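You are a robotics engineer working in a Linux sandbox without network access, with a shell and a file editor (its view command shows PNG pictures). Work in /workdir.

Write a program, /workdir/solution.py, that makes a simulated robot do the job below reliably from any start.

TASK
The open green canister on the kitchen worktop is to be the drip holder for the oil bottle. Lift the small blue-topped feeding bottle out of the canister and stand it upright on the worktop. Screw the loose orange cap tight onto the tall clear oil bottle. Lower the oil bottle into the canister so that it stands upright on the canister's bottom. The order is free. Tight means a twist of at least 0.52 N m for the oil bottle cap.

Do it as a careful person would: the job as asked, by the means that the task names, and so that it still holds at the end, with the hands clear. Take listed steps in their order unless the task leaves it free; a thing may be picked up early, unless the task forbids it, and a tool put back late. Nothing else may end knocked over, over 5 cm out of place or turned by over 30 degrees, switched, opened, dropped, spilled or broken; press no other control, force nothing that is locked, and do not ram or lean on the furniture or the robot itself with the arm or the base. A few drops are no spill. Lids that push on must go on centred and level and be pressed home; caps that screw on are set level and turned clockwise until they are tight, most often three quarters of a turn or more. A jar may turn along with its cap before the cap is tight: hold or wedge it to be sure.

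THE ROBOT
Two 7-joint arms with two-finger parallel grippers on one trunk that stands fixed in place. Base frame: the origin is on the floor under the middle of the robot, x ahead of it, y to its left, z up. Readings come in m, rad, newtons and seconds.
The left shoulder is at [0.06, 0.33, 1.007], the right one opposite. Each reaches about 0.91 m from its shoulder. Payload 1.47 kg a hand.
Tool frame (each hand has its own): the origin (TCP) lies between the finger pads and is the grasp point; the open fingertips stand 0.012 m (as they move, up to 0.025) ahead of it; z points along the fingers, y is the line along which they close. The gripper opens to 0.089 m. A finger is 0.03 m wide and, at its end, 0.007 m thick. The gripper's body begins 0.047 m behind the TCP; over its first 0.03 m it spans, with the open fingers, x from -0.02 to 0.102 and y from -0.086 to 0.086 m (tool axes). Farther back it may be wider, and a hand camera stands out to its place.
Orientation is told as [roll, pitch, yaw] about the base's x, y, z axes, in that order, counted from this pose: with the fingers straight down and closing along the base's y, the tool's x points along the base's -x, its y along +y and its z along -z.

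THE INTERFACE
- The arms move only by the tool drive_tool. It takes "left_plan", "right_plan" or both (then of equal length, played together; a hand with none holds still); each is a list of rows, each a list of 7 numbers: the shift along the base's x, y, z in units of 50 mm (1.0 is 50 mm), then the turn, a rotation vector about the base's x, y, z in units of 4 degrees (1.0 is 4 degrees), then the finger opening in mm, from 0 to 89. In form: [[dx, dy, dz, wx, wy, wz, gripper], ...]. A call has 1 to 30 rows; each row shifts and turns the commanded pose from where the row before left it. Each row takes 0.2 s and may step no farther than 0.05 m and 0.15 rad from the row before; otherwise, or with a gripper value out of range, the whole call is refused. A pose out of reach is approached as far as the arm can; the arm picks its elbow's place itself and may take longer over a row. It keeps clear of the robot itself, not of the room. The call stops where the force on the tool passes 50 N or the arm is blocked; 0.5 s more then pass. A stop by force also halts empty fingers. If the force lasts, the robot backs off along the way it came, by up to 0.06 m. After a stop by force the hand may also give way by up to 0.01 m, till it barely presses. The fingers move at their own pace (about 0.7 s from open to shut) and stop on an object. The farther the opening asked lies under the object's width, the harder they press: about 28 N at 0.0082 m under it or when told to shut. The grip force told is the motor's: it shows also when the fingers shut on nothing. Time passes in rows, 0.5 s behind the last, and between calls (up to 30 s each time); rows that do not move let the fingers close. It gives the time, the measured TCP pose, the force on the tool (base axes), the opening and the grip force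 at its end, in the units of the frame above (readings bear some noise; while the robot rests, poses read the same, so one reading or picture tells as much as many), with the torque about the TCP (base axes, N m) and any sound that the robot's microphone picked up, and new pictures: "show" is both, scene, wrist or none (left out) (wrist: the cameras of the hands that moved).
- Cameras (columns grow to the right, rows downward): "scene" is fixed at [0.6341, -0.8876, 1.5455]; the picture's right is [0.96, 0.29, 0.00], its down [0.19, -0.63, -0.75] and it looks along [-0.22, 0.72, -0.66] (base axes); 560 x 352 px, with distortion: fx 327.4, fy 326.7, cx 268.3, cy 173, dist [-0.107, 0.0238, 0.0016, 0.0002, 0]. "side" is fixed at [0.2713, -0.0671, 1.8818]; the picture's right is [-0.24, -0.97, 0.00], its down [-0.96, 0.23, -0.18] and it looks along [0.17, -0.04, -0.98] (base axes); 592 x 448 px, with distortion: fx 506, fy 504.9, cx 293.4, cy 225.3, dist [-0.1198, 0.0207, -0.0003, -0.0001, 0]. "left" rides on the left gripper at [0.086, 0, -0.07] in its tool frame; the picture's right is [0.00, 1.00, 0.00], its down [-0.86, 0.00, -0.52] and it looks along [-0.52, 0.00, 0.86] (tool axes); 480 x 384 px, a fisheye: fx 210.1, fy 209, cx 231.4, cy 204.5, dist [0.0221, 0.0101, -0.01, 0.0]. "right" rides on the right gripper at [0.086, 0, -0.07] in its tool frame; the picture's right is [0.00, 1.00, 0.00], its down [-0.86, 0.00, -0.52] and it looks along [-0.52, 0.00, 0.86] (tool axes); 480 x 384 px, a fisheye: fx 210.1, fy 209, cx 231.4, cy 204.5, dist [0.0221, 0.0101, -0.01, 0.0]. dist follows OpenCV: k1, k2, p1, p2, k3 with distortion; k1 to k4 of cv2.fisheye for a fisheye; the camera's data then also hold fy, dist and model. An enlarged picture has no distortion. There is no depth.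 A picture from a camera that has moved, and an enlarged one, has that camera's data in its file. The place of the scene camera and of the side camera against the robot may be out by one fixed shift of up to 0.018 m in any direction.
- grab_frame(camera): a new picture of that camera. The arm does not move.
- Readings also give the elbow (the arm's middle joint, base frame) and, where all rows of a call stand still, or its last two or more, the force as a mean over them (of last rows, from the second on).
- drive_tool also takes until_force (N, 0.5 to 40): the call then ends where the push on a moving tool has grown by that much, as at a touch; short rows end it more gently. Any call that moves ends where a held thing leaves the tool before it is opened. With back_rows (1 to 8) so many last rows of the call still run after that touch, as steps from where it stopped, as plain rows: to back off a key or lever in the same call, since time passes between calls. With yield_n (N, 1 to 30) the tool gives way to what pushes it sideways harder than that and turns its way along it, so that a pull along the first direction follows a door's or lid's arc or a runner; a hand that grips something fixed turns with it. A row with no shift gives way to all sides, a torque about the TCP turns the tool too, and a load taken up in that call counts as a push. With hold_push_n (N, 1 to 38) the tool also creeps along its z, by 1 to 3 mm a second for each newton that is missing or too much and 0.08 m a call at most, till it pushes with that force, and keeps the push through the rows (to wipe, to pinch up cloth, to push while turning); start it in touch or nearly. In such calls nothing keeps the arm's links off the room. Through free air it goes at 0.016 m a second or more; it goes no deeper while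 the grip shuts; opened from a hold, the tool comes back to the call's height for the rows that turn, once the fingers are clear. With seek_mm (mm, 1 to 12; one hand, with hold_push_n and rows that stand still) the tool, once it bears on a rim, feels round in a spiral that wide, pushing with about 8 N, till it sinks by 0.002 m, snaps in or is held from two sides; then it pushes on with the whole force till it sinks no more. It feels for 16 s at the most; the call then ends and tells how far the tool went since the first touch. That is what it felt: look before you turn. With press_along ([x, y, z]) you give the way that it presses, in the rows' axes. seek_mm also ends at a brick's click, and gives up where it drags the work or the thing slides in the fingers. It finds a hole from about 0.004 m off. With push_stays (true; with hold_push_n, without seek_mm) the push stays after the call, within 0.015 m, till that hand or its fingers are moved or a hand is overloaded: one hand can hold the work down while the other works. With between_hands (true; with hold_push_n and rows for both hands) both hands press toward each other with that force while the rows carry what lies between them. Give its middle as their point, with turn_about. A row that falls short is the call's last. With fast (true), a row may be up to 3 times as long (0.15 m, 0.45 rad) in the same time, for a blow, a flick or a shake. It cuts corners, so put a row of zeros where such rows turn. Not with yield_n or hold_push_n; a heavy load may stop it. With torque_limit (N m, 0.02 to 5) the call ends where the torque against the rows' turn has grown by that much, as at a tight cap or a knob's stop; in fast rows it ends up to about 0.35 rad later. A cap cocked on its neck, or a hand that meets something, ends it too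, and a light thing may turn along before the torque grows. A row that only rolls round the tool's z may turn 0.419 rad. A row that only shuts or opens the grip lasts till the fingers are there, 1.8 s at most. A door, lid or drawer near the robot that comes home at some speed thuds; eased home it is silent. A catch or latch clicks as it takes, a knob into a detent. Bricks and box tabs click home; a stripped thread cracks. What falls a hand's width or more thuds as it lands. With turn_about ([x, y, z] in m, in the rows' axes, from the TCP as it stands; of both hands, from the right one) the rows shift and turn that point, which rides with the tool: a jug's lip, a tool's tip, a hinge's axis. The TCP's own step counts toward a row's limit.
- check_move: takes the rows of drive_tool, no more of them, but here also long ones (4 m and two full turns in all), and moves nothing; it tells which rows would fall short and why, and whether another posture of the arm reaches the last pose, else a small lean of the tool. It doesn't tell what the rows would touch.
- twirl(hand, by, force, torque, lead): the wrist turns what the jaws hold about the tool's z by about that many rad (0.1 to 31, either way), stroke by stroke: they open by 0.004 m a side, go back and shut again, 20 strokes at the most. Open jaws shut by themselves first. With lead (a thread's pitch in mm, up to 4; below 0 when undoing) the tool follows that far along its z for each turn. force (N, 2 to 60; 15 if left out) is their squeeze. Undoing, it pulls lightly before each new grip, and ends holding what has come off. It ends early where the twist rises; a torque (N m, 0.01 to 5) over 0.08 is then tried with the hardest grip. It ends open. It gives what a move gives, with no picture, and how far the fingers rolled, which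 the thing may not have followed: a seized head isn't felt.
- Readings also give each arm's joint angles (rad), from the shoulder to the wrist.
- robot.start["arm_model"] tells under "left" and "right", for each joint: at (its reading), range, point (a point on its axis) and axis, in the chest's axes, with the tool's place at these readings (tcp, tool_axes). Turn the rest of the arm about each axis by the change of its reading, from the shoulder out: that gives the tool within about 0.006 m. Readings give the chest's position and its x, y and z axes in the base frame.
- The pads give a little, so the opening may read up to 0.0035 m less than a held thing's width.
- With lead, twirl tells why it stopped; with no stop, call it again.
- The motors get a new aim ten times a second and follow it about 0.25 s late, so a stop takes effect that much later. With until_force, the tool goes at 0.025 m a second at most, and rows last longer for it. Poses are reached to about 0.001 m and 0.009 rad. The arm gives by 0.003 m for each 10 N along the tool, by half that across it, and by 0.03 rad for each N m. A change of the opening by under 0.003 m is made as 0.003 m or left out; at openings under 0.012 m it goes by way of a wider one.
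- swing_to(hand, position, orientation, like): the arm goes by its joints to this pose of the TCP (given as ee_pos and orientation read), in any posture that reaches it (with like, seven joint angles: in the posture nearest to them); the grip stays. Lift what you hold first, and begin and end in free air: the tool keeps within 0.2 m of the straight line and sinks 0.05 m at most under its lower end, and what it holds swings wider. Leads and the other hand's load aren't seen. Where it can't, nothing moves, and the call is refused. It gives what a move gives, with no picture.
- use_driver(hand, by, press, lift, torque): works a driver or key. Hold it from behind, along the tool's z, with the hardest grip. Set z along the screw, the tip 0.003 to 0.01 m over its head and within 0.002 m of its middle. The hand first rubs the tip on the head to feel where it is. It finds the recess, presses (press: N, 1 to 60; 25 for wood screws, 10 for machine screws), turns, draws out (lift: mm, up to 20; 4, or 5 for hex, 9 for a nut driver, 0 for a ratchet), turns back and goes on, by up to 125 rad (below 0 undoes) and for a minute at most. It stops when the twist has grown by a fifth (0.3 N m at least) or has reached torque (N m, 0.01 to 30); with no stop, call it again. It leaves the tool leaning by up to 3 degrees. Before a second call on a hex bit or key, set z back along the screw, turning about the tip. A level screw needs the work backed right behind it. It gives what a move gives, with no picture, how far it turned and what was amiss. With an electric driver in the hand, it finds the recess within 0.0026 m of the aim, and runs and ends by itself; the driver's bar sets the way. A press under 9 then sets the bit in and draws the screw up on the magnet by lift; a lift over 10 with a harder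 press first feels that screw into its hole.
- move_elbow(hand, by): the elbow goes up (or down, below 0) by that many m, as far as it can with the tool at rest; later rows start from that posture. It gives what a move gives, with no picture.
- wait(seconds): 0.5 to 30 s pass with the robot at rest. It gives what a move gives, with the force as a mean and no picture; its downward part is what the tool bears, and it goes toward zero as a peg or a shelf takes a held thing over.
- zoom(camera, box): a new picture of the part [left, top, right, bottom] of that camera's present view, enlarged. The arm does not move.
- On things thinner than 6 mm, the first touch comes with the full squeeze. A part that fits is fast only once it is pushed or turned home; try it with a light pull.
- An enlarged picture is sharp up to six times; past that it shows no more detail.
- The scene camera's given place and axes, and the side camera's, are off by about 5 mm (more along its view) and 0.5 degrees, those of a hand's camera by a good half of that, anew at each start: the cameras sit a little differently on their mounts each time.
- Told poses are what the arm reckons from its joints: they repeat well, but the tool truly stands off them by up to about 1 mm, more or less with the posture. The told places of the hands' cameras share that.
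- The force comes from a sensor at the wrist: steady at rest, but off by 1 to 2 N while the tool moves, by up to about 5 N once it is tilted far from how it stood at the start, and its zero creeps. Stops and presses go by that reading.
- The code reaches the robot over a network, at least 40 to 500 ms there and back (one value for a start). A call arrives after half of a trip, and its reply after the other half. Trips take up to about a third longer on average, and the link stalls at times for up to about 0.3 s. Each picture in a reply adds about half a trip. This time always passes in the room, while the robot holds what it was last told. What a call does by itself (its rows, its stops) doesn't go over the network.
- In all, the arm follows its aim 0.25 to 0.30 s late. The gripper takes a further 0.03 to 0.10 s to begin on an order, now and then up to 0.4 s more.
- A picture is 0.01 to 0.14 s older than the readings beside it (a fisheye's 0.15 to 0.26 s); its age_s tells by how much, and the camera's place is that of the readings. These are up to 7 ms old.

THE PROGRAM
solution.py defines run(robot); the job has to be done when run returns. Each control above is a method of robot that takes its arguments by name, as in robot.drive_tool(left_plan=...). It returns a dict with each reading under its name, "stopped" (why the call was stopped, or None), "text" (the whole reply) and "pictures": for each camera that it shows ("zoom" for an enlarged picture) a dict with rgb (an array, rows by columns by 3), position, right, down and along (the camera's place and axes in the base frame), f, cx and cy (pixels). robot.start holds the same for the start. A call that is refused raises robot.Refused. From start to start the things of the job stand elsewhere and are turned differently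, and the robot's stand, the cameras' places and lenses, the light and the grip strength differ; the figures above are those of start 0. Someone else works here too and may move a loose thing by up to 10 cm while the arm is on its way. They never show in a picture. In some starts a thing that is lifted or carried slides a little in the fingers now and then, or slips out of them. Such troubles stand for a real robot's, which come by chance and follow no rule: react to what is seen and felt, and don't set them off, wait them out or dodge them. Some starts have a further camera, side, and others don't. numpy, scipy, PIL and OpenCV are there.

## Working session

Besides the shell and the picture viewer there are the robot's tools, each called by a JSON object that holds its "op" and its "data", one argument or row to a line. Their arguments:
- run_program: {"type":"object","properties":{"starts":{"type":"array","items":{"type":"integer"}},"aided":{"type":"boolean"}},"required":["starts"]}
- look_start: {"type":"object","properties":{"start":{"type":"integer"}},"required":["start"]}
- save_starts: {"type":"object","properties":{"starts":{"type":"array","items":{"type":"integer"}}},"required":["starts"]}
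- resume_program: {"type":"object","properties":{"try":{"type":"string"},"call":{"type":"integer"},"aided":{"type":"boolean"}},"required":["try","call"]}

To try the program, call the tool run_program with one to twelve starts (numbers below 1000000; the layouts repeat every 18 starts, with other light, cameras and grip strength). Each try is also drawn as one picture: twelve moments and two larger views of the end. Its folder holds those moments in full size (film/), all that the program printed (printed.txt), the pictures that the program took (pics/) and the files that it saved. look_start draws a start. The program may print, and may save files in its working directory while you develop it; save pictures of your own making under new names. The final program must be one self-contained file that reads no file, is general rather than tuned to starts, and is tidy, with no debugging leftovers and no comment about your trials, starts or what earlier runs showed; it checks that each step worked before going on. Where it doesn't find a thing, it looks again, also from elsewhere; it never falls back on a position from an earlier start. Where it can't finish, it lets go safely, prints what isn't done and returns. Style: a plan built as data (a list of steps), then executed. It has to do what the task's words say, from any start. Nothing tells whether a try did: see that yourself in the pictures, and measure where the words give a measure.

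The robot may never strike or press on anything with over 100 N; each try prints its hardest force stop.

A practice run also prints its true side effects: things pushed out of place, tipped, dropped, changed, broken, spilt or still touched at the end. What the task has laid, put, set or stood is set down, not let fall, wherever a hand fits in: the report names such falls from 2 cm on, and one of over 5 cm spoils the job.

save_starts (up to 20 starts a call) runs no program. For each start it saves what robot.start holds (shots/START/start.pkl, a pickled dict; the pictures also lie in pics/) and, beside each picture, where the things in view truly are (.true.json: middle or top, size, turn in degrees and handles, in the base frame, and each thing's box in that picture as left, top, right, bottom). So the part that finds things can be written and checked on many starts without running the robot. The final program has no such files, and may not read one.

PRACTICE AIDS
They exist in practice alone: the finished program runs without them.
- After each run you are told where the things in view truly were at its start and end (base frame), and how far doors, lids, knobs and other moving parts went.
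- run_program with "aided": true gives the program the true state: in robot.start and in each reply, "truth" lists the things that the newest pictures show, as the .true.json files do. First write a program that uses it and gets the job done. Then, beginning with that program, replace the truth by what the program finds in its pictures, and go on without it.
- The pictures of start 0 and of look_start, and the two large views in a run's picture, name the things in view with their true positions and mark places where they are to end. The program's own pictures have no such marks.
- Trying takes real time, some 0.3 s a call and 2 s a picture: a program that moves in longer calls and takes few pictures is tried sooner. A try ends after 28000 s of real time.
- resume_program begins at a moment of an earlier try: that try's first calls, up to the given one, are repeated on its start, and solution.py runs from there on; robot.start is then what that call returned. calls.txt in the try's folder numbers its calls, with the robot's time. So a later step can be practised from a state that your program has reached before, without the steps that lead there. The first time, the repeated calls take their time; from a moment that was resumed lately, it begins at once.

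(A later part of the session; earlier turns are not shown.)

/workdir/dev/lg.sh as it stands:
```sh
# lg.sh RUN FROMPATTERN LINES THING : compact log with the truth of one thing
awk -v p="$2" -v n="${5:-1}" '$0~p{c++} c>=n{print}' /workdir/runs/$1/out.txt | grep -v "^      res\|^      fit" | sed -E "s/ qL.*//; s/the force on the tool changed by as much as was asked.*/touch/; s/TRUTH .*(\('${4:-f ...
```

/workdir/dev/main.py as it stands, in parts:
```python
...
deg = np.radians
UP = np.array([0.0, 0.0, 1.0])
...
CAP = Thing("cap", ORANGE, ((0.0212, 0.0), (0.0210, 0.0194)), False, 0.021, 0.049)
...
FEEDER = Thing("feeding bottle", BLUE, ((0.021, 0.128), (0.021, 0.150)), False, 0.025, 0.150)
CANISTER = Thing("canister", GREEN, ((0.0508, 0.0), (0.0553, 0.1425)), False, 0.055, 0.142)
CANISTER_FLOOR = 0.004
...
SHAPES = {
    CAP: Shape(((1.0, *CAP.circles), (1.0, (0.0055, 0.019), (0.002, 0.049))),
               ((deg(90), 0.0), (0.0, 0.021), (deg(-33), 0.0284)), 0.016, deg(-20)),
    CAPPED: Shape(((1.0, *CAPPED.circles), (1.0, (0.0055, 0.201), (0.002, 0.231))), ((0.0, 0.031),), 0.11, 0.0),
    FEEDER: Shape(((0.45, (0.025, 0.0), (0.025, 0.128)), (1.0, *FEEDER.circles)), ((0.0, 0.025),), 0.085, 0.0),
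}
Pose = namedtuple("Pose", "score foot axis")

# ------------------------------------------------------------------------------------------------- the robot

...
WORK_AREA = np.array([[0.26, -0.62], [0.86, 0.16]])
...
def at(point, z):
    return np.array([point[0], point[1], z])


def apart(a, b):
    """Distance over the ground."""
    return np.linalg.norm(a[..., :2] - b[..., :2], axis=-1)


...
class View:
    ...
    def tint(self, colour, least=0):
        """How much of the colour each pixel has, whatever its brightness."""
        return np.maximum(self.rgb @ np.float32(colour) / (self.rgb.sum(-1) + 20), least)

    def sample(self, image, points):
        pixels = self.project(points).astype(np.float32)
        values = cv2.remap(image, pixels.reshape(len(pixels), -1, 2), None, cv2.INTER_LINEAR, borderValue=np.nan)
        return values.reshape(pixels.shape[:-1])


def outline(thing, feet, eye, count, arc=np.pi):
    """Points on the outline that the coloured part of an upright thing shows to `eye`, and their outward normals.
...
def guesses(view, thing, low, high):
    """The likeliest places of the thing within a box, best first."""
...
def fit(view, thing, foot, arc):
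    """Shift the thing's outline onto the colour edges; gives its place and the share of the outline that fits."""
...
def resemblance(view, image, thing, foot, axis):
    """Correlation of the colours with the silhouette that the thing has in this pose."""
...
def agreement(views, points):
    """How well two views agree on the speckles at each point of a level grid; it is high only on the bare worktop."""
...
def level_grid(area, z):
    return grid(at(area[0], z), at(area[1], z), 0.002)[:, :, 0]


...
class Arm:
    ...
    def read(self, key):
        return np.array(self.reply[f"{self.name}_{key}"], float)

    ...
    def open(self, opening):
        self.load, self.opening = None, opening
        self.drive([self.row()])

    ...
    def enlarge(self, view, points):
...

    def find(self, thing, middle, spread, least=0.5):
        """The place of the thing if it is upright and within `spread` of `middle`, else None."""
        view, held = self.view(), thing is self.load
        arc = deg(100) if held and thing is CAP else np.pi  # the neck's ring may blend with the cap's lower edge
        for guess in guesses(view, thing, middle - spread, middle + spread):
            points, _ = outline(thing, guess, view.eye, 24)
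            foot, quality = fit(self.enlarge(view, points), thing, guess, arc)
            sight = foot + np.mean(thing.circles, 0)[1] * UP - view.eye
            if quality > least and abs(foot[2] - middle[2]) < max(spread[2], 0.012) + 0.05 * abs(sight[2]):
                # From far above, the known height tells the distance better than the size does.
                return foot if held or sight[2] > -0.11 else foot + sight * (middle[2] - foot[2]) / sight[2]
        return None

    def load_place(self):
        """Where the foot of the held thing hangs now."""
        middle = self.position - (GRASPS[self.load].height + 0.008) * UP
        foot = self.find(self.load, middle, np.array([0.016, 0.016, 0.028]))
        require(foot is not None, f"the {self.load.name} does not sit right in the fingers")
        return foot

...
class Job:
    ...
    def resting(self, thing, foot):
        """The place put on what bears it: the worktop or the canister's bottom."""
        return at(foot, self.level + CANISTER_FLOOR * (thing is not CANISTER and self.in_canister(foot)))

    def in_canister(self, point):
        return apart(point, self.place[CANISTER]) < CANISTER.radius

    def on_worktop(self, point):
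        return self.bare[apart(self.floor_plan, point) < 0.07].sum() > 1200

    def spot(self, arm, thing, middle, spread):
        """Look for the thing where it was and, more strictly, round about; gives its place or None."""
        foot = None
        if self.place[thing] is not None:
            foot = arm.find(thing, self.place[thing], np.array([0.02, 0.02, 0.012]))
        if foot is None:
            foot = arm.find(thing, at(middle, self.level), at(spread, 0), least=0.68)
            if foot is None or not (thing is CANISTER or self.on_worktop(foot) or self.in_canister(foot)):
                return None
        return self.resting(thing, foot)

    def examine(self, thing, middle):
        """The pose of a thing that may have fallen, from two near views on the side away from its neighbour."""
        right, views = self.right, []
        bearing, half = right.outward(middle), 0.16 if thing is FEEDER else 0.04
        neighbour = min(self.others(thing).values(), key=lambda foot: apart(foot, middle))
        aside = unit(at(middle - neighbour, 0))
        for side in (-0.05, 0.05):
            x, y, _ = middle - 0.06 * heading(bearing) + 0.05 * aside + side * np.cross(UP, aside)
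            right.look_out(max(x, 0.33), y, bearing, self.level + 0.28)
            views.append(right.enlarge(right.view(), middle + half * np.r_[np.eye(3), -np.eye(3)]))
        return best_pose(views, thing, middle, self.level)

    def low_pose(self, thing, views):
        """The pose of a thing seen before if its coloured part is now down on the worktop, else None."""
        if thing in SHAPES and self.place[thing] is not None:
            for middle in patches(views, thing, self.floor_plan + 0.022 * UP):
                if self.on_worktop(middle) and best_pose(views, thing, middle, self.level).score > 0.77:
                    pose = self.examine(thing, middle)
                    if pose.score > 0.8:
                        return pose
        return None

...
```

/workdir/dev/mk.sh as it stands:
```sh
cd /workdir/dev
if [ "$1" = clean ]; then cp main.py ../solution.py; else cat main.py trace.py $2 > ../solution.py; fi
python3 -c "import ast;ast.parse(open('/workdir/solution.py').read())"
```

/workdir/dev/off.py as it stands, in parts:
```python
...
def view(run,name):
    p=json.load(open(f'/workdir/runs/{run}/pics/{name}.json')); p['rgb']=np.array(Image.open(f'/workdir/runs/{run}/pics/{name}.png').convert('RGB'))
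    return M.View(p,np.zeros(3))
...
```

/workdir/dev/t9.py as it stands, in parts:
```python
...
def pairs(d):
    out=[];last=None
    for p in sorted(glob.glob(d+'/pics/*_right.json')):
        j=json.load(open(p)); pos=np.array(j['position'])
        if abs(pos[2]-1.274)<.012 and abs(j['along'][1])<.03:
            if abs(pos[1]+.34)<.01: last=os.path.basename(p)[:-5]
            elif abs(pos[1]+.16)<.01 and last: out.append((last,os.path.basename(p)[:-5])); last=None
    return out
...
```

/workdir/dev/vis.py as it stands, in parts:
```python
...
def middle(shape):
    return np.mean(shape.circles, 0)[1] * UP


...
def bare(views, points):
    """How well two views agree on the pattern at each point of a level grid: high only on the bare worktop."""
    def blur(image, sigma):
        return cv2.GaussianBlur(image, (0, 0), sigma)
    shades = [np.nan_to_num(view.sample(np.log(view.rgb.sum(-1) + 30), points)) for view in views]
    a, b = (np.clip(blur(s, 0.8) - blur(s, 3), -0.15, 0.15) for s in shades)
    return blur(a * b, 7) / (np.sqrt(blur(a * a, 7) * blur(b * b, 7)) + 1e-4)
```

```bash
cd /workdir; W=175 sh dev/lg.sh 025_start41 "STEP stand it on the worktop" 75
```

```text
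STEP stand it on the worktop
  t136.3 r n13  [643.2, -39.9, 1102.0] att [60.0, 27.8] F [0.7, 0.6, -1.0] w 49.2 j7 -1.11  
    FIND r feeding bottle [643.7, -39.9, 971.6] rel [-60.6, 0.7, 115.5]
  t138.8 r n7  [629.8, -165.4, 1101.8] att [60.0, 27.8] F [0.6, 0.5, -1.1] w 49.2 j7 -1.32  
  t142.1 r n12  [620.9, -364.2, 979.7] att [60.5, 27.9] F [1.4, 0.4, 0.6] w 22.1 j7 -1.83 STOP  12 (right hand): the held thing left the tool; the commanded pose is now the me
EXC Setback('the feeding bottle has slipped out of the fingers')
  t143.2 l n2  [339.9, 279.8, 1170.2] att [-50.1, 30.0] F [-0.6, 0.9, -1.4] w 60.4 j7 -0.88  
  t145.1 r n1  [621.1, -364.8, 982.8] att [60.4, 28.0] F [0.4, 0.5, -0.9] w 60.1 j7 -1.83  
  t146.2 r n2  [620.5, -363.9, 1020.2] att [60.5, 28.0] F [0.5, 0.7, -0.8] w 60.1 j7 -1.76  
  t147.7 r n4  [608.6, -383.9, 1107.8] att [60.5, 27.9] F [0.3, 0.5, -0.7] w 60.1 j7 -1.67  
  t150.4 r n10  [400.0, -340.0, 1168.8] att [-0.1, 29.9] F [0.3, 1.1, -1.0] w 60.1 j7 -0.86  
STEP find the things again
  t151.5 l n2  [340.1, 279.6, 1170.1] att [-50.1, 29.8] F [-0.6, 1.0, -1.2] w 60.4 j7 -0.88  
  t152.6 r n2  [400.6, -340.2, 1170.2] att [-0.1, 30.0] F [0.1, 0.9, -0.8] w 60.1 j7 -0.86  
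  t154.7 r n6  [449.7, -159.5, 1169.4] att [0.2, 30.2] F [0.2, 1.1, -1.0] w 60.1 j7 -0.45  
    FIND r canister [637.9, -40.1, 799.8] rel [-22.3, -122.4, 413.3]
    FIND r feeding bottle None rel None
    FIND r feeding bottle None rel None
  t160.3 r n6  [399.2, -341.2, 1170.2] att [0.3, 30.1] F [0.1, 1.1, -0.7] w 60.1 j7 -0.87  
    FIND r feeding bottle None rel None
    FIND r feeding bottle [765.5, -620.4, 799.8] rel [131.0, 283.3, 501.9]
    FIND r capped oil bottle [434.3, -198.3, 799.8] rel [-155.1, -140.4, 339.2]
  END level 0.7998000000000001 {'canister': [637.9, -40.1, 799.8], 'feeding bottle': [765.5, -620.4, 799.8], 'capped oil bottle': [434.3, -198.3, 799.8]}
STEP take hold of the feeding bottle
  END level 0.7998000000000001 {'canister': [637.9, -40.1, 799.8], 'feeding bottle': [765.5, -620.4, 799.8], 'capped oil bottle': [434.3, -198.3, 799.8]}
STEP stand it on the worktop
  END level 0.7998000000000001 {'canister': [637.9, -40.1, 799.8], 'feeding bottle': [765.5, -620.4, 799.8], 'capped oil bottle': [434.3, -198.3, 799.8]}
STEP take hold of the capped bottle
  t165.4 r n14  [413.7, -296.4, 1110.8] att [77.9, 64.9] F [0.6, 1.0, -1.7] w 85.1 j7 -2.13  
  t166.7 r n3  [414.0, -295.8, 1047.8] att [77.8, 65.0] F [0.4, 0.7, -1.8] w 85.1 j7 -2.25  
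    FIND r capped oil bottle [433.9, -197.5, 799.8] rel [-182.3, 0.2, 195.7]
  t168.6 r n4  [419.3, -266.0, 967.8] att [78.1, 65.0] F [0.5, 1.0, -1.6] w 85.1 j7 -2.40  
    FIND r capped oil bottle [433.9, -198.5, 801.9] rel [-121.1, -0.1, 132.8]
  t170.2 r n2  [419.7, -267.6, 968.0] att [78.1, 64.9] F [0.6, 1.0, -1.6] w 85.1 j7 -2.40  
  t173.8 r n8 {'until_force': 4} [433.6, -197.9, 947.4] att [78.1, 65.1] F [0.6, 1.0, -1.8] w 85.1 j7 -2.39  
  t175.7 r n1  [434.1, -198.1, 948.2] att [78.0, 65.1] F [0.8, 0.8, -1.4] w 56.8 j7 -2.38  
    FIND r capped oil bottle [433.2, -197.6, 802.6] rel [-132.0, -0.3, 61.6]
    SHIFT right [-0.2, -4.2, -3.6]
  END level 0.7998000000000001 {'canister': [637.9, -40.1, 799.8], 'feeding bottle': [765.5, -620.4, 799.8], 'capped oil bottle': [433.9, -198.5, 799.8]}
STEP lower it into the canister
  t178.0 l n6  [438.1, 139.9, 1120.1] att [-44.7, 50.2] F [-1.0, 1.7, -2.0] w 60.4 j7 -0.87  
    FIND l canister [644.2, -41.8, 799.8] rel [-70.4, -17.2, 415.7]
  t180.0 r n4  [433.8, -197.9, 968.0] att [78.0, 64.9] F [0.6, 0.8, -3.5] w 56.8 j7 -2.34  
  t183.7 r n15  [547.1, -112.7, 1119.4] att [78.2, 65.3] F [0.8, 1.2, -3.5] w 56.8 j7 -1.87  
    FIND r capped oil bottle [546.0, -112.8, 970.8] rel [-135.2, -1.4, 61.7]
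    FIND l canister [644.3, -41.7, 799.8] rel [-70.4, -17.3, 415.8]
  t186.7 r n7  [644.1, -41.9, 1119.4] att [77.7, 64.9] F [0.5, 1.0, -3.4] w 56.8 j7 -1.62  
    FIND l canister [644.2, -41.7, 799.8] rel [-70.4, -17.2, 415.7]
    FIND r capped oil bottle [642.8, -41.7, 971.3] rel [-134.1, -0.7, 62.7]
  t188.8 r n2  [645.7, -41.5, 1119.3] att [78.1, 64.9] F [0.7, 1.0, -3.4] w 56.8 j7 -1.62  
  t195.3 r n15 {'until_force': 4} [645.3, -41.6, 972.3] att [78.2, 64.9] F [0.5, 1.1, -3.1] w 56.8 j7 -1.95  
  t198.6 r n21 {'until_force': 3} [645.8, -41.8, 952.6] att [78.1, 65.1] F [1.3, 1.1, -1.7] w 56.8 j7 -2.00 STOP  13 (right hand): touch
    FIND r capped oil bottle [644.3, -41.6, 804.5] rel [-134.4, -2.4, 62.1]
  t200.1 r n1  [645.8, -41.8, 952.6] att [78.2, 65.1] F [0.7, 1.1, -1.9] w 68.0 j7 -1.99  
  t201.2 r n2  [645.0, -42.0, 987.8] att [77.9, 65.1] F [0.6, 0.8, -1.8] w 68.0 j7 -1.92  
  t202.7 r n4  [624.0, -140.1, 1027.8] att [77.7, 65.0] F [0.8, 0.9, -1.7] w 68.0 j7 -1.93  
    FIND r capped oil bottle [649.5, -44.1, 803.8] rel [-161.0, 5.4, 184.7]
  t204.4 r n3  [623.8, -139.5, 1068.2] att [77.9, 64.9] F [0.6, 1.0, -1.9] w 68.0 j7 -1.86  
  t205.7 r n3  [614.3, -184.3, 1110.0] att [77.7, 65.0] F [0.5, 1.1, -1.9] w 68.0 j7 -1.81  
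  END level 0.7998000000000001 {'canister': [644.2, -41.7, 799.8], 'feeding bottle': [765.5, -620.4, 799.8], 'capped oil bottle': [649.5, -44.1, 803.8]}
STEP check the result
  t207.6 l n6  [339.9, 280.1, 1170.4] att [-50.1, 30.1] F [-0.6, 1.0, -1.4] w 60.4 j7 -0.87  
  t211.1 r n14  [399.2, -339.9, 1169.5] att [0.3, 30.1] F [0.4, 1.2, -0.7] w 68.0 j7 -0.76  
  t213.2 r n6  [449.9, -158.7, 1169.2] att [-0.1, 30.1] F [0.5, 1.2, -0.7] w 68.0 j7 -0.36  
    FIND r canister [638.4, -40.8, 799.8] rel [-21.8, -119.7, 413.6]
    FIND r feeding bottle [777.8, -603.0, 799.8] rel [98.0, 442.4, 485.9]
    FIND r capped oil bottle [646.4, -45.7, 803.8] rel [-12.9, -114.7, 414.2]
  END level 0.7998000000000001 {'canister': [638.4, -40.8, 799.8], 'feeding bottle': [777.8, -603.0, 799.8], 'capped oil bottle': [646.4, -45.7, 803.8]}
```

View /workdir/runs/025_start41/film.png

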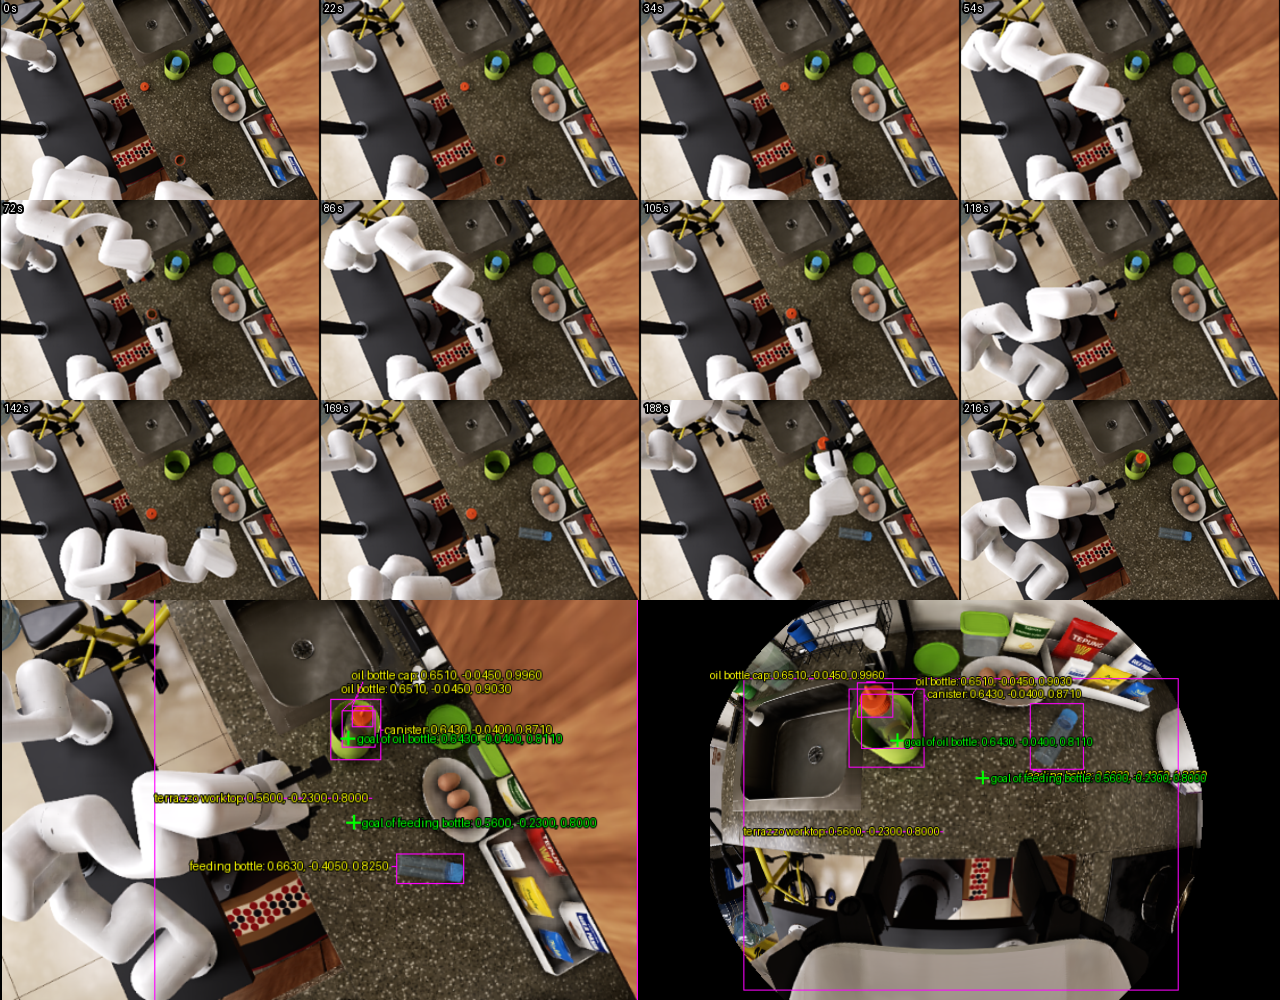

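```bash
cd /workdir && cat dev/t9.py; cat dev/data.py | head -40; ls runs/025_start41/pics | grep png | tail -32 | tr '\n' ' '; grep -n "grab_frame" runs/025_start41/calls.txt | tail -24 | cut -c1-80
```

```text
# lying classification on every pair of survey views of the given runs
import glob,re,ast,os,sys,json,time,numpy as np,cv2
import main as M, off
def pairs(d):
    out=[];last=None
    for p in sorted(glob.glob(d+'/pics/*_right.json')):
        j=json.load(open(p)); pos=np.array(j['position'])
        if abs(pos[2]-1.274)<.012 and abs(j['along'][1])<.03:
            if abs(pos[1]+.34)<.01: last=os.path.basename(p)[:-5]
            elif abs(pos[1]+.16)<.01 and last: out.append((last,os.path.basename(p)[:-5])); last=None
    return out
if __name__=='__main__':
  for pat in sys.argv[1:]:
    for d in sorted(glob.glob('/workdir/runs/'+pat)):
        run=os.path.basename(d)
        for k,(a,b) in enumerate(pairs(d)):
            views=[off.view(run,a),off.view(run,b)]; level=.8
            plan=M.level_grid(M.WORK_AREA,level); bare=M.agreement(views,plan)>.3
            txt=[];t0=time.time()
            for thing in (M.CAP,M.CAPPED,M.FEEDER):
                for m in M.patches(views,thing,plan+.022*M.UP):
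                    p=M.best_pose(views,thing,m,level); fr=bare[M.apart(plan,m)<.07].mean()
                    mid=p.foot+p.axis*{M.CAP:.01,M.CAPPED:.099,M.FEEDER:.075}[thing]
                    txt.append('%s(%.3f,%.3f)s%.2f/%d°/%d b%.2f'%(thing.name[:4].strip(),*mid[:2],p.score,np.degrees(np.arcsin(p.axis[2])),np.degrees(np.arctan2(p.axis[1],p.axis[0])),fr))
            print(run[:3]+run[9:],a[:3],'%.1fs'%(time.time()-t0),' '.join(txt))
import pickle,glob,numpy as np
RUNS=sorted(glob.glob('/workdir/runs/00[789]_start*'))
def logs(pat=''):
    for r in RUNS:
        if pat in r: yield r.split('/')[-1],pickle.load(open(r+'/log.pkl','rb'))
151_right.png 152_zoom.png 153_right.png 154_zoom.png 157_right.png 158_zoom.png 160_right.png 162_zoom.png 166_right.png 167_zoom.png 170_left.png 171_zoom.png 174_right.png 175_zoom.png 176_left.png 177_zoom.png 179_left.png 180_zoom.png 181_right.png 182_zoom.png 188_right.png 189_zoom.png 193_right.png 194_zoom.png 200_right.png 202_right.png 203_right.png 204_zoom.png 205_right.png 206_zoom.png 207_right.png 208_zoom.png 105:105 136.4 s grab_frame
116:116 152.7 s grab_frame
118:118 154.8 s grab_frame
119:119 156.4 s grab_frame
121:121 156.9 s grab_frame
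122:122 157.2 s grab_frame
127:127 160.4 s grab_frame
128:128 160.7 s grab_frame
130:130 161.6 s grab_frame
134:134 166.8 s grab_frame
137:137 168.8 s grab_frame
142:142 175.8 s grab_frame
145:145 178.2 s grab_frame
149:149 183.8 s grab_frame
151:151 184.3 s grab_frame
154:154 186.9 s grab_frame
156:156 187.4 s grab_frame
161:161 198.7 s grab_frame
166:166 202.8 s grab_frame
172:172 211.2 s grab_frame
174:174 213.3 s grab_frame
175:175 214.8 s grab_frame
177:177 215.2 s grab_frame
179:179 215.7 s grab_frame
```

```bash
cd /workdir/dev && cat off.py; cat > t10.py <<'E'
import sys,numpy as np,cv2,main as M,off,t9
run=sys.argv[1]; k=int(sys.argv[2])
a,b=t9.pairs('/workdir/runs/'+run)[k]; print(a,b)
views=[off.view(run,a),off.view(run,b)]
plan=M.level_grid(M.WORK_AREA,.8); bare=M.agreement(views,plan)>.3
t=[np.nan_to_num(v.sample(v.tint(M.FEEDER.colour),plan+.022*M.UP)) for v in views]
rgb=[np.stack([np.nan_to_num(v.sample(np.ascontiguousarray(v.rgb[...,c]),plan+.022*M.UP)) for c in range(3)],-1) for v in views]
m=np.minimum(*t)
_,_,st,mid=cv2.connectedComponentsWithStats(np.uint8(m>.17))
for s,(c,r) in list(zip(st,mid))[1:]:
    if s[-1]>15: p=plan[int(r),int(c)]; print(np.round(p,3),s[-1],bare[M.apart(plan,p)<.07].sum())
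g=lambda x:np.repeat(np.uint8(np.clip(x,0,1)*255)[...,None],3,2)
im=np.vstack([np.hstack([np.uint8(x)[::-1,::-1] for x in rgb]),np.hstack([g(m*3)[::-1,::-1],g(bare*1.)[::-1,::-1]])])
cv2.imwrite('/workdir/dev/t10.png',im[...,::-1])
E
python3 t10.py 025_start41 2
```

```text
import json,sys,numpy as np,cv2
from PIL import Image
import main as M
def view(run,name):
    p=json.load(open(f'/workdir/runs/{run}/pics/{name}.json')); p['rgb']=np.array(Image.open(f'/workdir/runs/{run}/pics/{name}.png').convert('RGB'))
    return M.View(p,np.zeros(3))
def panel(views,z=.8):
    pts=M.level_grid(M.WORK_AREA,z)
    ag=M.agreement(views,pts)
    tops=[np.nan_to_num(np.stack([v.sample(v.rgb[...,k].copy(),pts) for k in range(3)],-1)).astype(np.uint8) for v in views]
    a=np.clip(ag*255,0,255).astype(np.uint8); A=np.stack([a,a,np.where(ag>.4,a,0)],-1)
    return np.concatenate([t[::-1,::-1] for t in tops+[A]],1)
if __name__=='__main__':
    rows=[panel([view(r,a),view(r,b)]) for r,a,b in [('010_start0','006_right','009_right'),('010_start0','107_right','109_right'),('010_start11','006_right','008_right')]]
    Image.fromarray(np.concatenate(rows,0)).save('/tmp/m.png')
138_right 140_right
[ 0.718 -0.448  0.8  ] 203 1203
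```

View /workdir/dev/t10.png

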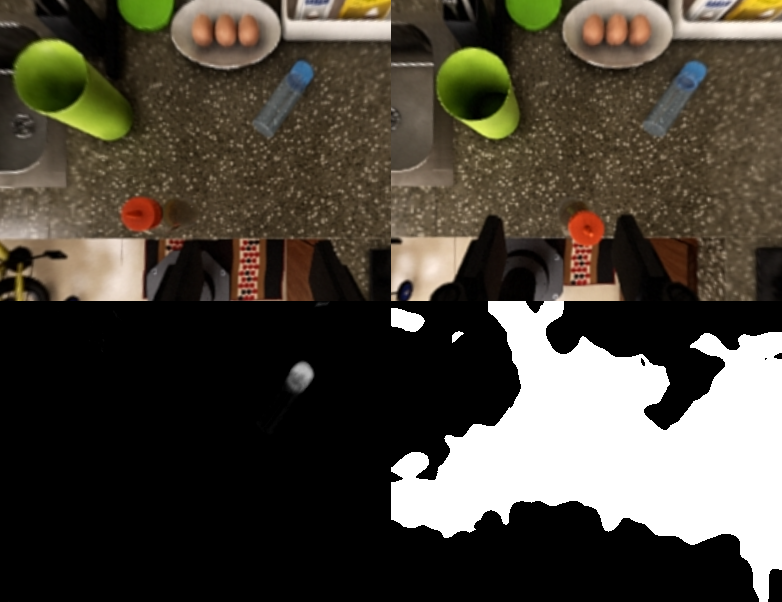

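```bash
cd /workdir/dev && cat > t11.py <<'E'
import sys,glob,os,numpy as np,cv2,main as M,off,t9
from multiprocessing import Pool
def one(run):
    out=[]
    ps=t9.pairs('/workdir/runs/'+run)
    for k,things in ((0,[M.CAP]),(len(ps)-1,[M.FEEDER,M.CAPPED])):
        for name in ps[k]:
            v=off.view(run,name)
            for thing in things:
                mid=M.at(M.WORK_AREA.mean(0),.8); sp=M.at(np.ptp(M.WORK_AREA,axis=0)/2,0)
                for g in M.guesses(v,thing,mid-sp,mid+sp):
                    f,q=M.fit(v,thing,g,np.pi)
                    s=f+np.mean(thing.circles,0)[1]*M.UP-v.eye; f=f+s*(.8-f[2])/s[2]
                    r=M.resemblance(v,v.tint(thing.colour,-.12),thing,f,M.UP)
                    out.append((thing.name[:4],round(f[0],2),round(f[1],2),round(q,2),round(r,2)))
    return run,out
if __name__=='__main__':
    runs=[os.path.basename(d) for p in sys.argv[1:] for d in sorted(glob.glob('/workdir/runs/'+p))]
    for run,out in Pool(4).map(one,runs):
        print(run[9:],' '.join('%s(%.2f,%.2f)q%.2f r%.2f'%o for o in out if o[3]>.5))
E
python3 t11.py '025*' '019_start1' '019_start8'; grep -h "fit feeding" ../runs/025_start41/out.txt | tail -6
```

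```text
41 cap(0.47,-0.05)q1.00 r0.87 cap(0.47,-0.05)q1.00 r0.90 cap(0.36,-0.44)q0.83 r0.73 feed(0.86,0.16)q0.62 r0.55 feed(0.76,-0.62)q0.51 r0.52 capp(0.65,-0.05)q0.97 r0.83 capp(0.76,-0.46)q0.71 r0.32 feed(0.78,-0.60)q0.76 r0.59 capp(0.65,-0.05)q1.00 r0.89 capp(0.78,-0.36)q0.66 r0.53 capp(0.85,-0.47)q0.93 r0.58
42 cap(0.42,-0.05)q1.00 r0.89 cap(0.42,-0.05)q1.00 r0.89 cap(0.29,-0.20)q0.58 r0.30 cap(0.31,-0.32)q0.56 r0.58 feed(0.57,-0.37)q1.00 r0.90 feed(0.83,0.18)q0.73 r0.56 capp(0.61,-0.04)q0.93 r0.80 capp(0.81,-0.51)q0.96 r0.61 capp(0.73,-0.46)q0.73 r0.39 feed(0.57,-0.37)q1.00 r0.88 capp(0.61,-0.04)q1.00 r0.89 capp(0.76,-0.36)q0.66 r0.48 capp(0.83,-0.48)q0.64 r0.52
43 cap(0.47,-0.05)q1.00 r0.86 cap(0.47,-0.05)q1.00 r0.90 cap(0.36,-0.43)q0.61 r0.64 cap(0.36,-0.33)q0.62 r0.59 feed(0.62,-0.36)q1.00 r0.91 feed(0.76,-0.62)q0.66 r0.55 capp(0.65,-0.03)q0.96 r0.80 capp(0.77,-0.47)q0.70 r0.39 capp(0.79,-0.43)q0.61 r0.52 feed(0.62,-0.36)q1.00 r0.90 feed(0.78,-0.60)q0.78 r0.60 capp(0.65,-0.04)q1.00 r0.88 capp(0.78,-0.36)q0.87 r0.55 capp(0.86,-0.48)q0.93 r0.59
44 cap(0.47,-0.05)q0.76 r0.80 cap(0.47,-0.05)q1.00 r0.91 cap(0.36,-0.43)q0.63 r0.72 cap(0.36,-0.32)q0.63 r0.64 feed(0.62,-0.36)q0.97 r0.91 feed(0.76,-0.61)q0.71 r0.56 feed(0.86,0.17)q0.62 r0.48 capp(0.65,-0.03)q0.94 r0.81 capp(0.77,-0.46)q0.67 r0.32 capp(0.79,-0.43)q0.53 r0.42 feed(0.62,-0.36)q0.84 r0.91 feed(0.77,-0.60)q0.73 r0.58 capp(0.65,-0.04)q0.98 r0.89 capp(0.78,-0.36)q0.80 r0.56 capp(0.86,-0.47)q0.92 r0.58
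45 cap(0.52,0.00)q1.00 r0.86 cap(0.30,-0.31)q0.70 r0.35 cap(0.35,-0.32)q0.69 r0.28 cap(0.52,0.00)q1.00 r0.89 cap(0.33,-0.19)q0.64 r0.33 cap(0.41,-0.39)q0.58 r0.61 feed(0.68,-0.30)q1.00 r0.90 feed(0.81,-0.57)q0.66 r0.55 capp(0.69,0.01)q0.96 r0.82 capp(0.41,-0.39)q0.58 r0.61 feed(0.68,-0.30)q1.00 r0.91 feed(0.82,-0.55)q0.79 r0.60 feed(0.84,-0.58)q0.58 r0.50 capp(0.69,0.01)q0.98 r0.86 capp(0.82,-0.32)q0.52 r0.46 capp(0.43,-0.29)q0.69 r0.68
46 cap(0.47,0.01)q1.00 r0.88 cap(0.74,-0.03)q0.61 r0.27 cap(0.47,0.01)q1.00 r0.89 cap(0.31,-0.20)q0.58 r0.38 feed(0.63,-0.31)q1.00 r0.87 feed(0.77,-0.58)q0.70 r0.56 capp(0.65,0.03)q0.94 r0.74 capp(0.77,-0.43)q0.57 r0.40 feed(0.63,-0.31)q0.99 r0.90 feed(0.78,-0.56)q0.68 r0.56 feed(0.80,-0.59)q0.58 r0.49 capp(0.65,0.02)q0.96 r0.82 capp(0.86,-0.43)q0.83 r0.59 capp(0.79,-0.32)q0.72 r0.52
47 cap(0.52,-0.04)q1.00 r0.86 cap(0.52,-0.04)q1.00 r0.89 cap(0.41,-0.09)q0.61 r0.52 feed(0.67,-0.35)q1.00 r0.86 feed(0.81,-0.62)q0.69 r0.54 capp(0.70,-0.02)q0.94 r0.83 feed(0.67,-0.36)q0.81 r0.90 feed(0.82,-0.61)q0.74 r0.55 feed(0.80,-0.57)q0.53 r0.41 capp(0.70,-0.03)q0.94 r0.86 capp(0.83,-0.36)q0.68 r0.55
48 cap(0.42,-0.05)q1.00 r0.87 cap(0.32,-0.34)q0.74 r0.36 cap(0.26,-0.33)q0.66 r0.29 cap(0.42,-0.05)q1.00 r0.90 cap(0.30,-0.21)q0.66 r0.28 cap(0.32,-0.32)q0.63 r0.48 feed(0.57,-0.37)q1.00 r0.92 feed(0.83,0.17)q1.00 r0.61 capp(0.60,-0.03)q0.96 r0.81 capp(0.81,-0.51)q0.89 r0.59 capp(0.74,-0.46)q0.72 r0.35 feed(0.57,-0.37)q0.99 r0.91 feed(0.74,-0.60)q0.82 r0.60 capp(0.60,-0.04)q1.00 r0.91 capp(0.76,-0.37)q0.69 r0.42 capp(0.82,-0.48)q0.84 r0.54
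49 cap(0.48,0.00)q1.00 r0.87 cap(0.28,-0.31)q0.70 r0.36 cap(0.37,-0.18)q0.56 r0.49 cap(0.48,0.00)q1.00 r0.88 cap(0.31,-0.20)q0.71 r0.38 cap(0.36,-0.31)q0.54 r0.55 feed(0.63,-0.31)q1.00 r0.88 feed(0.77,-0.58)q0.66 r0.56 feed(0.79,-0.61)q0.51 r0.43 capp(0.65,0.01)q0.97 r0.80 capp(0.79,-0.39)q0.77 r0.60 capp(0.77,-0.43)q0.68 r0.38 feed(0.64,-0.31)q1.00 r0.91 feed(0.78,-0.56)q0.78 r0.58 feed(0.81,-0.59)q0.53 r0.47 capp(0.65,0.01)q0.97 r0.87 capp(0.86,-0.43)q0.89 r0.59 capp(0.86,-0.40)q0.81 r0.45
50 cap(0.42,-0.05)q0.91 r0.82 cap(0.42,-0.05)q1.00 r0.91 feed(0.57,-0.36)q1.00 r0.91 feed(0.82,0.17)q0.70 r0.54 capp(0.59,-0.04)q0.96 r0.84 capp(0.81,-0.50)q0.93 r0.63 capp(0.73,-0.41)q0.57 r0.47 feed(0.57,-0.36)q0.98 r0.91 feed(0.83,0.17)q0.51 r0.45 capp(0.59,-0.05)q1.00 r0.91 capp(0.75,-0.36)q0.67 r0.50 capp(0.81,-0.44)q0.78 r0.44
51 cap(0.52,-0.00)q1.00 r0.86 cap(0.30,-0.31)q0.68 r0.32 cap(0.52,0.00)q1.00 r0.89 cap(0.41,-0.07)q0.73 r0.45 cap(0.33,-0.20)q0.64 r0.33 feed(0.68,-0.31)q1.00 r0.88 feed(0.81,-0.58)q0.68 r0.55 feed(0.81,-0.58)q0.72 r0.54 capp(0.69,0.01)q0.96 r0.84 capp(0.42,-0.39)q0.61 r0.63 feed(0.68,-0.31)q1.00 r0.91 feed(0.82,-0.56)q0.81 r0.58 feed(0.84,-0.59)q0.57 r0.48 capp(0.69,0.01)q0.99 r0.86 capp(0.82,-0.32)q0.53 r0.45 capp(0.44,-0.29)q0.70 r0.70
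52 cap(0.52,0.01)q1.00 r0.88 cap(0.39,-0.18)q0.56 r0.48 cap(0.30,-0.31)q0.53 r0.32 cap(0.52,0.01)q1.00 r0.90 cap(0.33,-0.20)q0.59 r0.34 feed(0.68,-0.30)q1.00 r0.88 feed(0.81,-0.58)q0.68 r0.55 feed(0.81,-0.58)q0.69 r0.55 capp(0.70,0.03)q0.97 r0.80 capp(0.42,-0.39)q0.57 r0.66 feed(0.69,-0.29)q1.00 r0.89 feed(0.82,-0.55)q0.60 r0.55 feed(0.85,-0.59)q0.54 r0.47 capp(0.70,0.03)q0.96 r0.83 capp(0.83,-0.32)q0.56 r0.47
1 cap(0.52,0.00)q1.00 r0.88 cap(0.85,-0.01)q0.61 r0.28 cap(0.38,-0.18)q0.62 r0.44 cap(0.52,0.00)q1.00 r0.91 cap(0.41,-0.39)q0.52 r0.63 cap(0.41,-0.07)q0.68 r0.57 feed(0.81,-0.58)q0.72 r0.54 capp(0.70,0.02)q0.96 r0.82 capp(0.42,-0.39)q0.59 r0.65 feed(0.82,-0.56)q0.69 r0.55 feed(0.85,-0.59)q0.54 r0.47 capp(0.70,0.02)q0.96 r0.84 capp(0.82,-0.32)q0.53 r0.48 capp(0.44,-0.29)q0.63 r0.67
8 cap(0.47,-0.05)q0.81 r0.80 cap(0.47,-0.05)q1.00 r0.91 cap(0.36,-0.44)q0.68 r0.69 cap(0.36,-0.32)q0.62 r0.64 feed(0.86,0.15)q0.58 r0.49 feed(0.76,-0.62)q0.58 r0.54 capp(0.64,-0.04)q0.96 r0.81 capp(0.76,-0.46)q0.68 r0.37 feed(0.78,-0.60)q0.74 r0.58 capp(0.64,-0.04)q0.99 r0.89 capp(0.79,-0.36)q0.70 r0.55 capp(0.86,-0.48)q0.92 r0.58
      fit feeding bottle guess [644.0, -39.4, 970.6] -> [643.7, -39.9, 971.6] q 0.82
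      fit feeding bottle guess [775.7, -599.2, 799.8] -> [785.4, -611.2, 795.3] q 0.61
      fit feeding bottle guess [759.3, -558.4, 799.8] -> [765.4, -565.0, 792.0] q 0.37
      fit feeding bottle guess [650.0, -360.8, 799.8] -> [647.9, -363.8, 799.5] q 0.28
      fit feeding bottle guess [765.7, -617.3, 799.8] -> [793.7, -644.8, 770.5] q 0.70
      fit feeding bottle guess [780.1, -606.6, 791.6] -> [787.8, -618.4, 788.2] q 0.62
```

```bash
cd /workdir && python3 - <<'E'
s=open('dev/main.py').read()
old=s[s.index("    def find(self, thing, middle, spread, least=0.5):"):s.index("    def load_place(self):")]
new='''    def find(self, thing, middle, spread, plausible=None):
        """The place of the thing if it is upright and within `spread` of `middle`, else None."""
        view, held = self.view(), thing is self.load
        arc = deg(100) if held and thing is CAP else np.pi  # the neck's ring may blend with the cap's lower edge
        for guess in guesses(view, thing, middle - spread, middle + spread):
            points, _ = outline(thing, guess, view.eye, 24)
            foot, quality = fit(self.enlarge(view, points), thing, guess, arc)
            sight = foot + np.mean(thing.circles, 0)[1] * UP - view.eye
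            if quality < 0.5 or abs(foot[2] - middle[2]) > max(spread[2], 0.012) + 0.05 * abs(sight[2]):
                continue
            if not held and sight[2] < -0.11:  # from far above, the known height tells the distance better than the size
                foot = foot + sight * (middle[2] - foot[2]) / sight[2]
            if plausible is None or (quality > 0.68 and plausible(view, foot)):
                return foot
        return None

'''
s=s.replace(old,new)
old=s[s.index("    def on_worktop(self, point):"):s.index("    def examine(self")]
new='''    def on_worktop(self, point):
        return self.bare[apart(self.floor_plan, point) < 0.07].mean() > 0.18

    def spot(self, arm, thing, middle, spread):
        """Look for the thing where it was and, more strictly, round about; gives its place or None."""
        def plausible(view, foot):
            if thing is CANISTER or self.in_canister(foot):
                return True
            image = view.tint(thing.colour, -0.12)
            return self.on_worktop(foot) and (thing not in SHAPES or resemblance(view, image, thing, foot, UP) > ALIKE)

        foot = None
        if self.place[thing] is not None:
            foot = arm.find(thing, self.place[thing], np.array([0.02, 0.02, 0.012]))
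        if foot is None:
            foot = arm.find(thing, at(middle, self.level), at(spread, 0), plausible)
        return None if foot is None else self.resting(thing, foot)

'''
s=s.replace(old,new)
s=s.replace("self.level).score > 0.77:","self.level).score > ALIKE:")
s=s.replace('Pose = namedtuple("Pose", "score foot axis")\n','Pose = namedtuple("Pose", "score foot axis")\nALIKE = 0.77\n')
s=s.replace("< 0.07].mean() > 0.18","< 0.07].sum() > 700")
open('dev/main.py','w').write(s)
E
for d in runs/024_* runs/025_*; do echo $(basename $d) $(grep "fit canister\|FIND l canister" $d/out.txt | grep -B1 "FIND l canister" | tail -2 | sed -E 's/.*-> //; s/ rel.*//; s/FIND l canister//') R $(grep "FIND r canister" $d/out.txt | sed -n 2p | sed -E 's/ rel.*//; s/FIND r canister//') $(grep SHIFT $d/out.txt | sed -E 's/SHIFT (.)[a-z]*/\1/' | tr -d ',' | tr -s ' '); done
```

```text
024_start40 [691.6, -38.6, 803.8] q 0.71 [693.5, -40.3, 800.3] R [691.1, -39.8, 800.3] l [1.6 1.1 0.5] r [0.1 3.2 0.2] r [0.5 1.6 0.1]
025_start41 [642.5, -40.2, 802.8] q 0.72 [644.2, -41.7, 799.8] R [636.5, -45.8, 799.8] l [4.3 -2.0 -3.3] r [2.4 -4.4 -4.5] r [-0.2 -4.2 -3.6]
025_start42 [592.3, -40.7, 803.3] q 0.76 [594.1, -42.4, 799.9] R [592.8, -42.5, 799.9] l [5.1 -1.4 -3.1] r [-1.1 -1.8 1.2] r [-2.8 -2.6 1.9]
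025_start43 [641.3, -40.8, 803.3] q 0.70 [643.2, -42.5, 799.9] R [640.5, -42.3, 799.9] l [2.5 0.2 -6.2] r [-0.5 -2.3 -0.8] r [-0.4 -1.9 -1.4]
025_start44 [641.6, -40.8, 802.2] q 0.68 [642.9, -42.0, 799.8] R [640.6, -40.7, 799.8] l [3.7 -0.5 -5.9] r [1.5 0.1 -2.9] r [1.0 0.2 -3.0]
025_start45 [689.1, 9.2, 804.6] q 0.72 [691.7, 6.8, 799.8] R [689.6, 9.8, 799.8] l [5.6 -1.9 -8.5] r [3.0 0.6 -3.5] r [0.6 0.6 -3.0]
025_start46 [639.7, 9.2, 805.0] q 0.60 [642.3, 6.7, 800.3] R [645.8, 14.0, 800.3] l [3.4 -0.8 -2.0] r [-3.0 2.0 2.9] r [-3.9 2.6 3.1]
025_start47 [687.8, -40.8, 805.6] q 0.71 [690.7, -43.5, 800.3] R [695.0, -36.9, 800.3] l [2.0 1.5 -1.4] r [-5.0 0.4 4.6] r [-5.0 0.8 4.3]
025_start48 [592.0, -41.4, 805.4] q 0.70 [594.4, -43.5, 801.1] R [592.3, -41.9, 801.1] l [1.7 -0.4 -1.9] r [2.3 -1.6 -3.0] r [0.5 -1.0 -2.3]
025_start49 [639.0, 10.3, 802.0] q 0.76 [640.4, 9.1, 799.5] R [644.9, 8.3, 799.5] l [2.6 -3.3 -2.1] r [3.0 3.2 -1.2] r [-1.9 2.5 -0.2]
025_start50 [588.7, -42.5, 803.0] q 0.71 [590.4, -44.1, 799.8] R [590.8, -43.3, 799.8] l [0.7 -2.3 -3.5] r [5.1 -0.4 -4.6] r [3.3 -1.2 -3.8]
025_start51 [689.2, 8.3, 803.8] q 0.68 [691.4, 6.3, 799.8] R [690.1, 5.4, 799.8] l [2.5 2.3 1.7] r [3.6 -1.3 -4.6] r [1.1 -1.5 -3.9]
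025_start52 [691.4, 12.2, 803.2] q 0.70 [693.4, 10.4, 799.7] R [691.2, 13.0, 799.7] l [-0.4 -1.6 7.7] r [-2.6 1.7 1.3] r [-1.4 2.1 0.6]
```

```bash
cd /workdir && sed -i 's/((0.0508, 0.0), (0.0553, 0.1425))/((0.0508, 0.003), (0.0553, 0.146))/' dev/main.py && grep -n "^CANISTER =" dev/main.py && sh dev/mk.sh dev
```

```text
28:CANISTER = Thing("canister", GREEN, ((0.0508, 0.003), (0.0553, 0.146)), False, 0.055, 0.142)
```

{"op": "run_program", "data": {
  "starts": [41]
}}

```text
start 41: the program ran to its end; ended at 356 s after 279 calls; force stops 0; side effects: none; picture: runs/026_start41/film.png
truly, at the start (base frame, m): feeding bottle middle [0.64, -0.04, 0.879], turned -90.0 degrees; terrazzo worktop top [0.56, -0.23, 0.8], turned -90.0 degrees; oil bottle middle [0.454, -0.419, 0.899], turned -141.0 degrees; canister middle [0.64, -0.04, 0.871], turned -90.0 degrees; carrier bag middle [0.8, 0.687, 1.063], turned -90.0 degrees
truly, at the end (base frame, m): feeding bottle middle [0.55, -0.353, 0.875], turned 171.0 degrees; terrazzo worktop top [0.56, -0.23, 0.8], turned -90.0 degrees; oil bottle middle [0.643, -0.04, 0.903], turned -141.0 degrees; canister middle [0.641, -0.04, 0.871], turned -90.0 degrees; oil bottle cap middle [0.643, -0.04, 0.996], turned -7.0 degrees
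truly, parts that move: rice cooker lever slides from 0 (shut) to 18 (open) mm: -0 at the start, -0 to -0 on the way, -0 at the end
Setback in 'stand it on the worktop': the feeding bottle has slipped out of the fingers.
Setback in 'stand it on the worktop': the feeding bottle has slipped out of the fingers.
Done.
```

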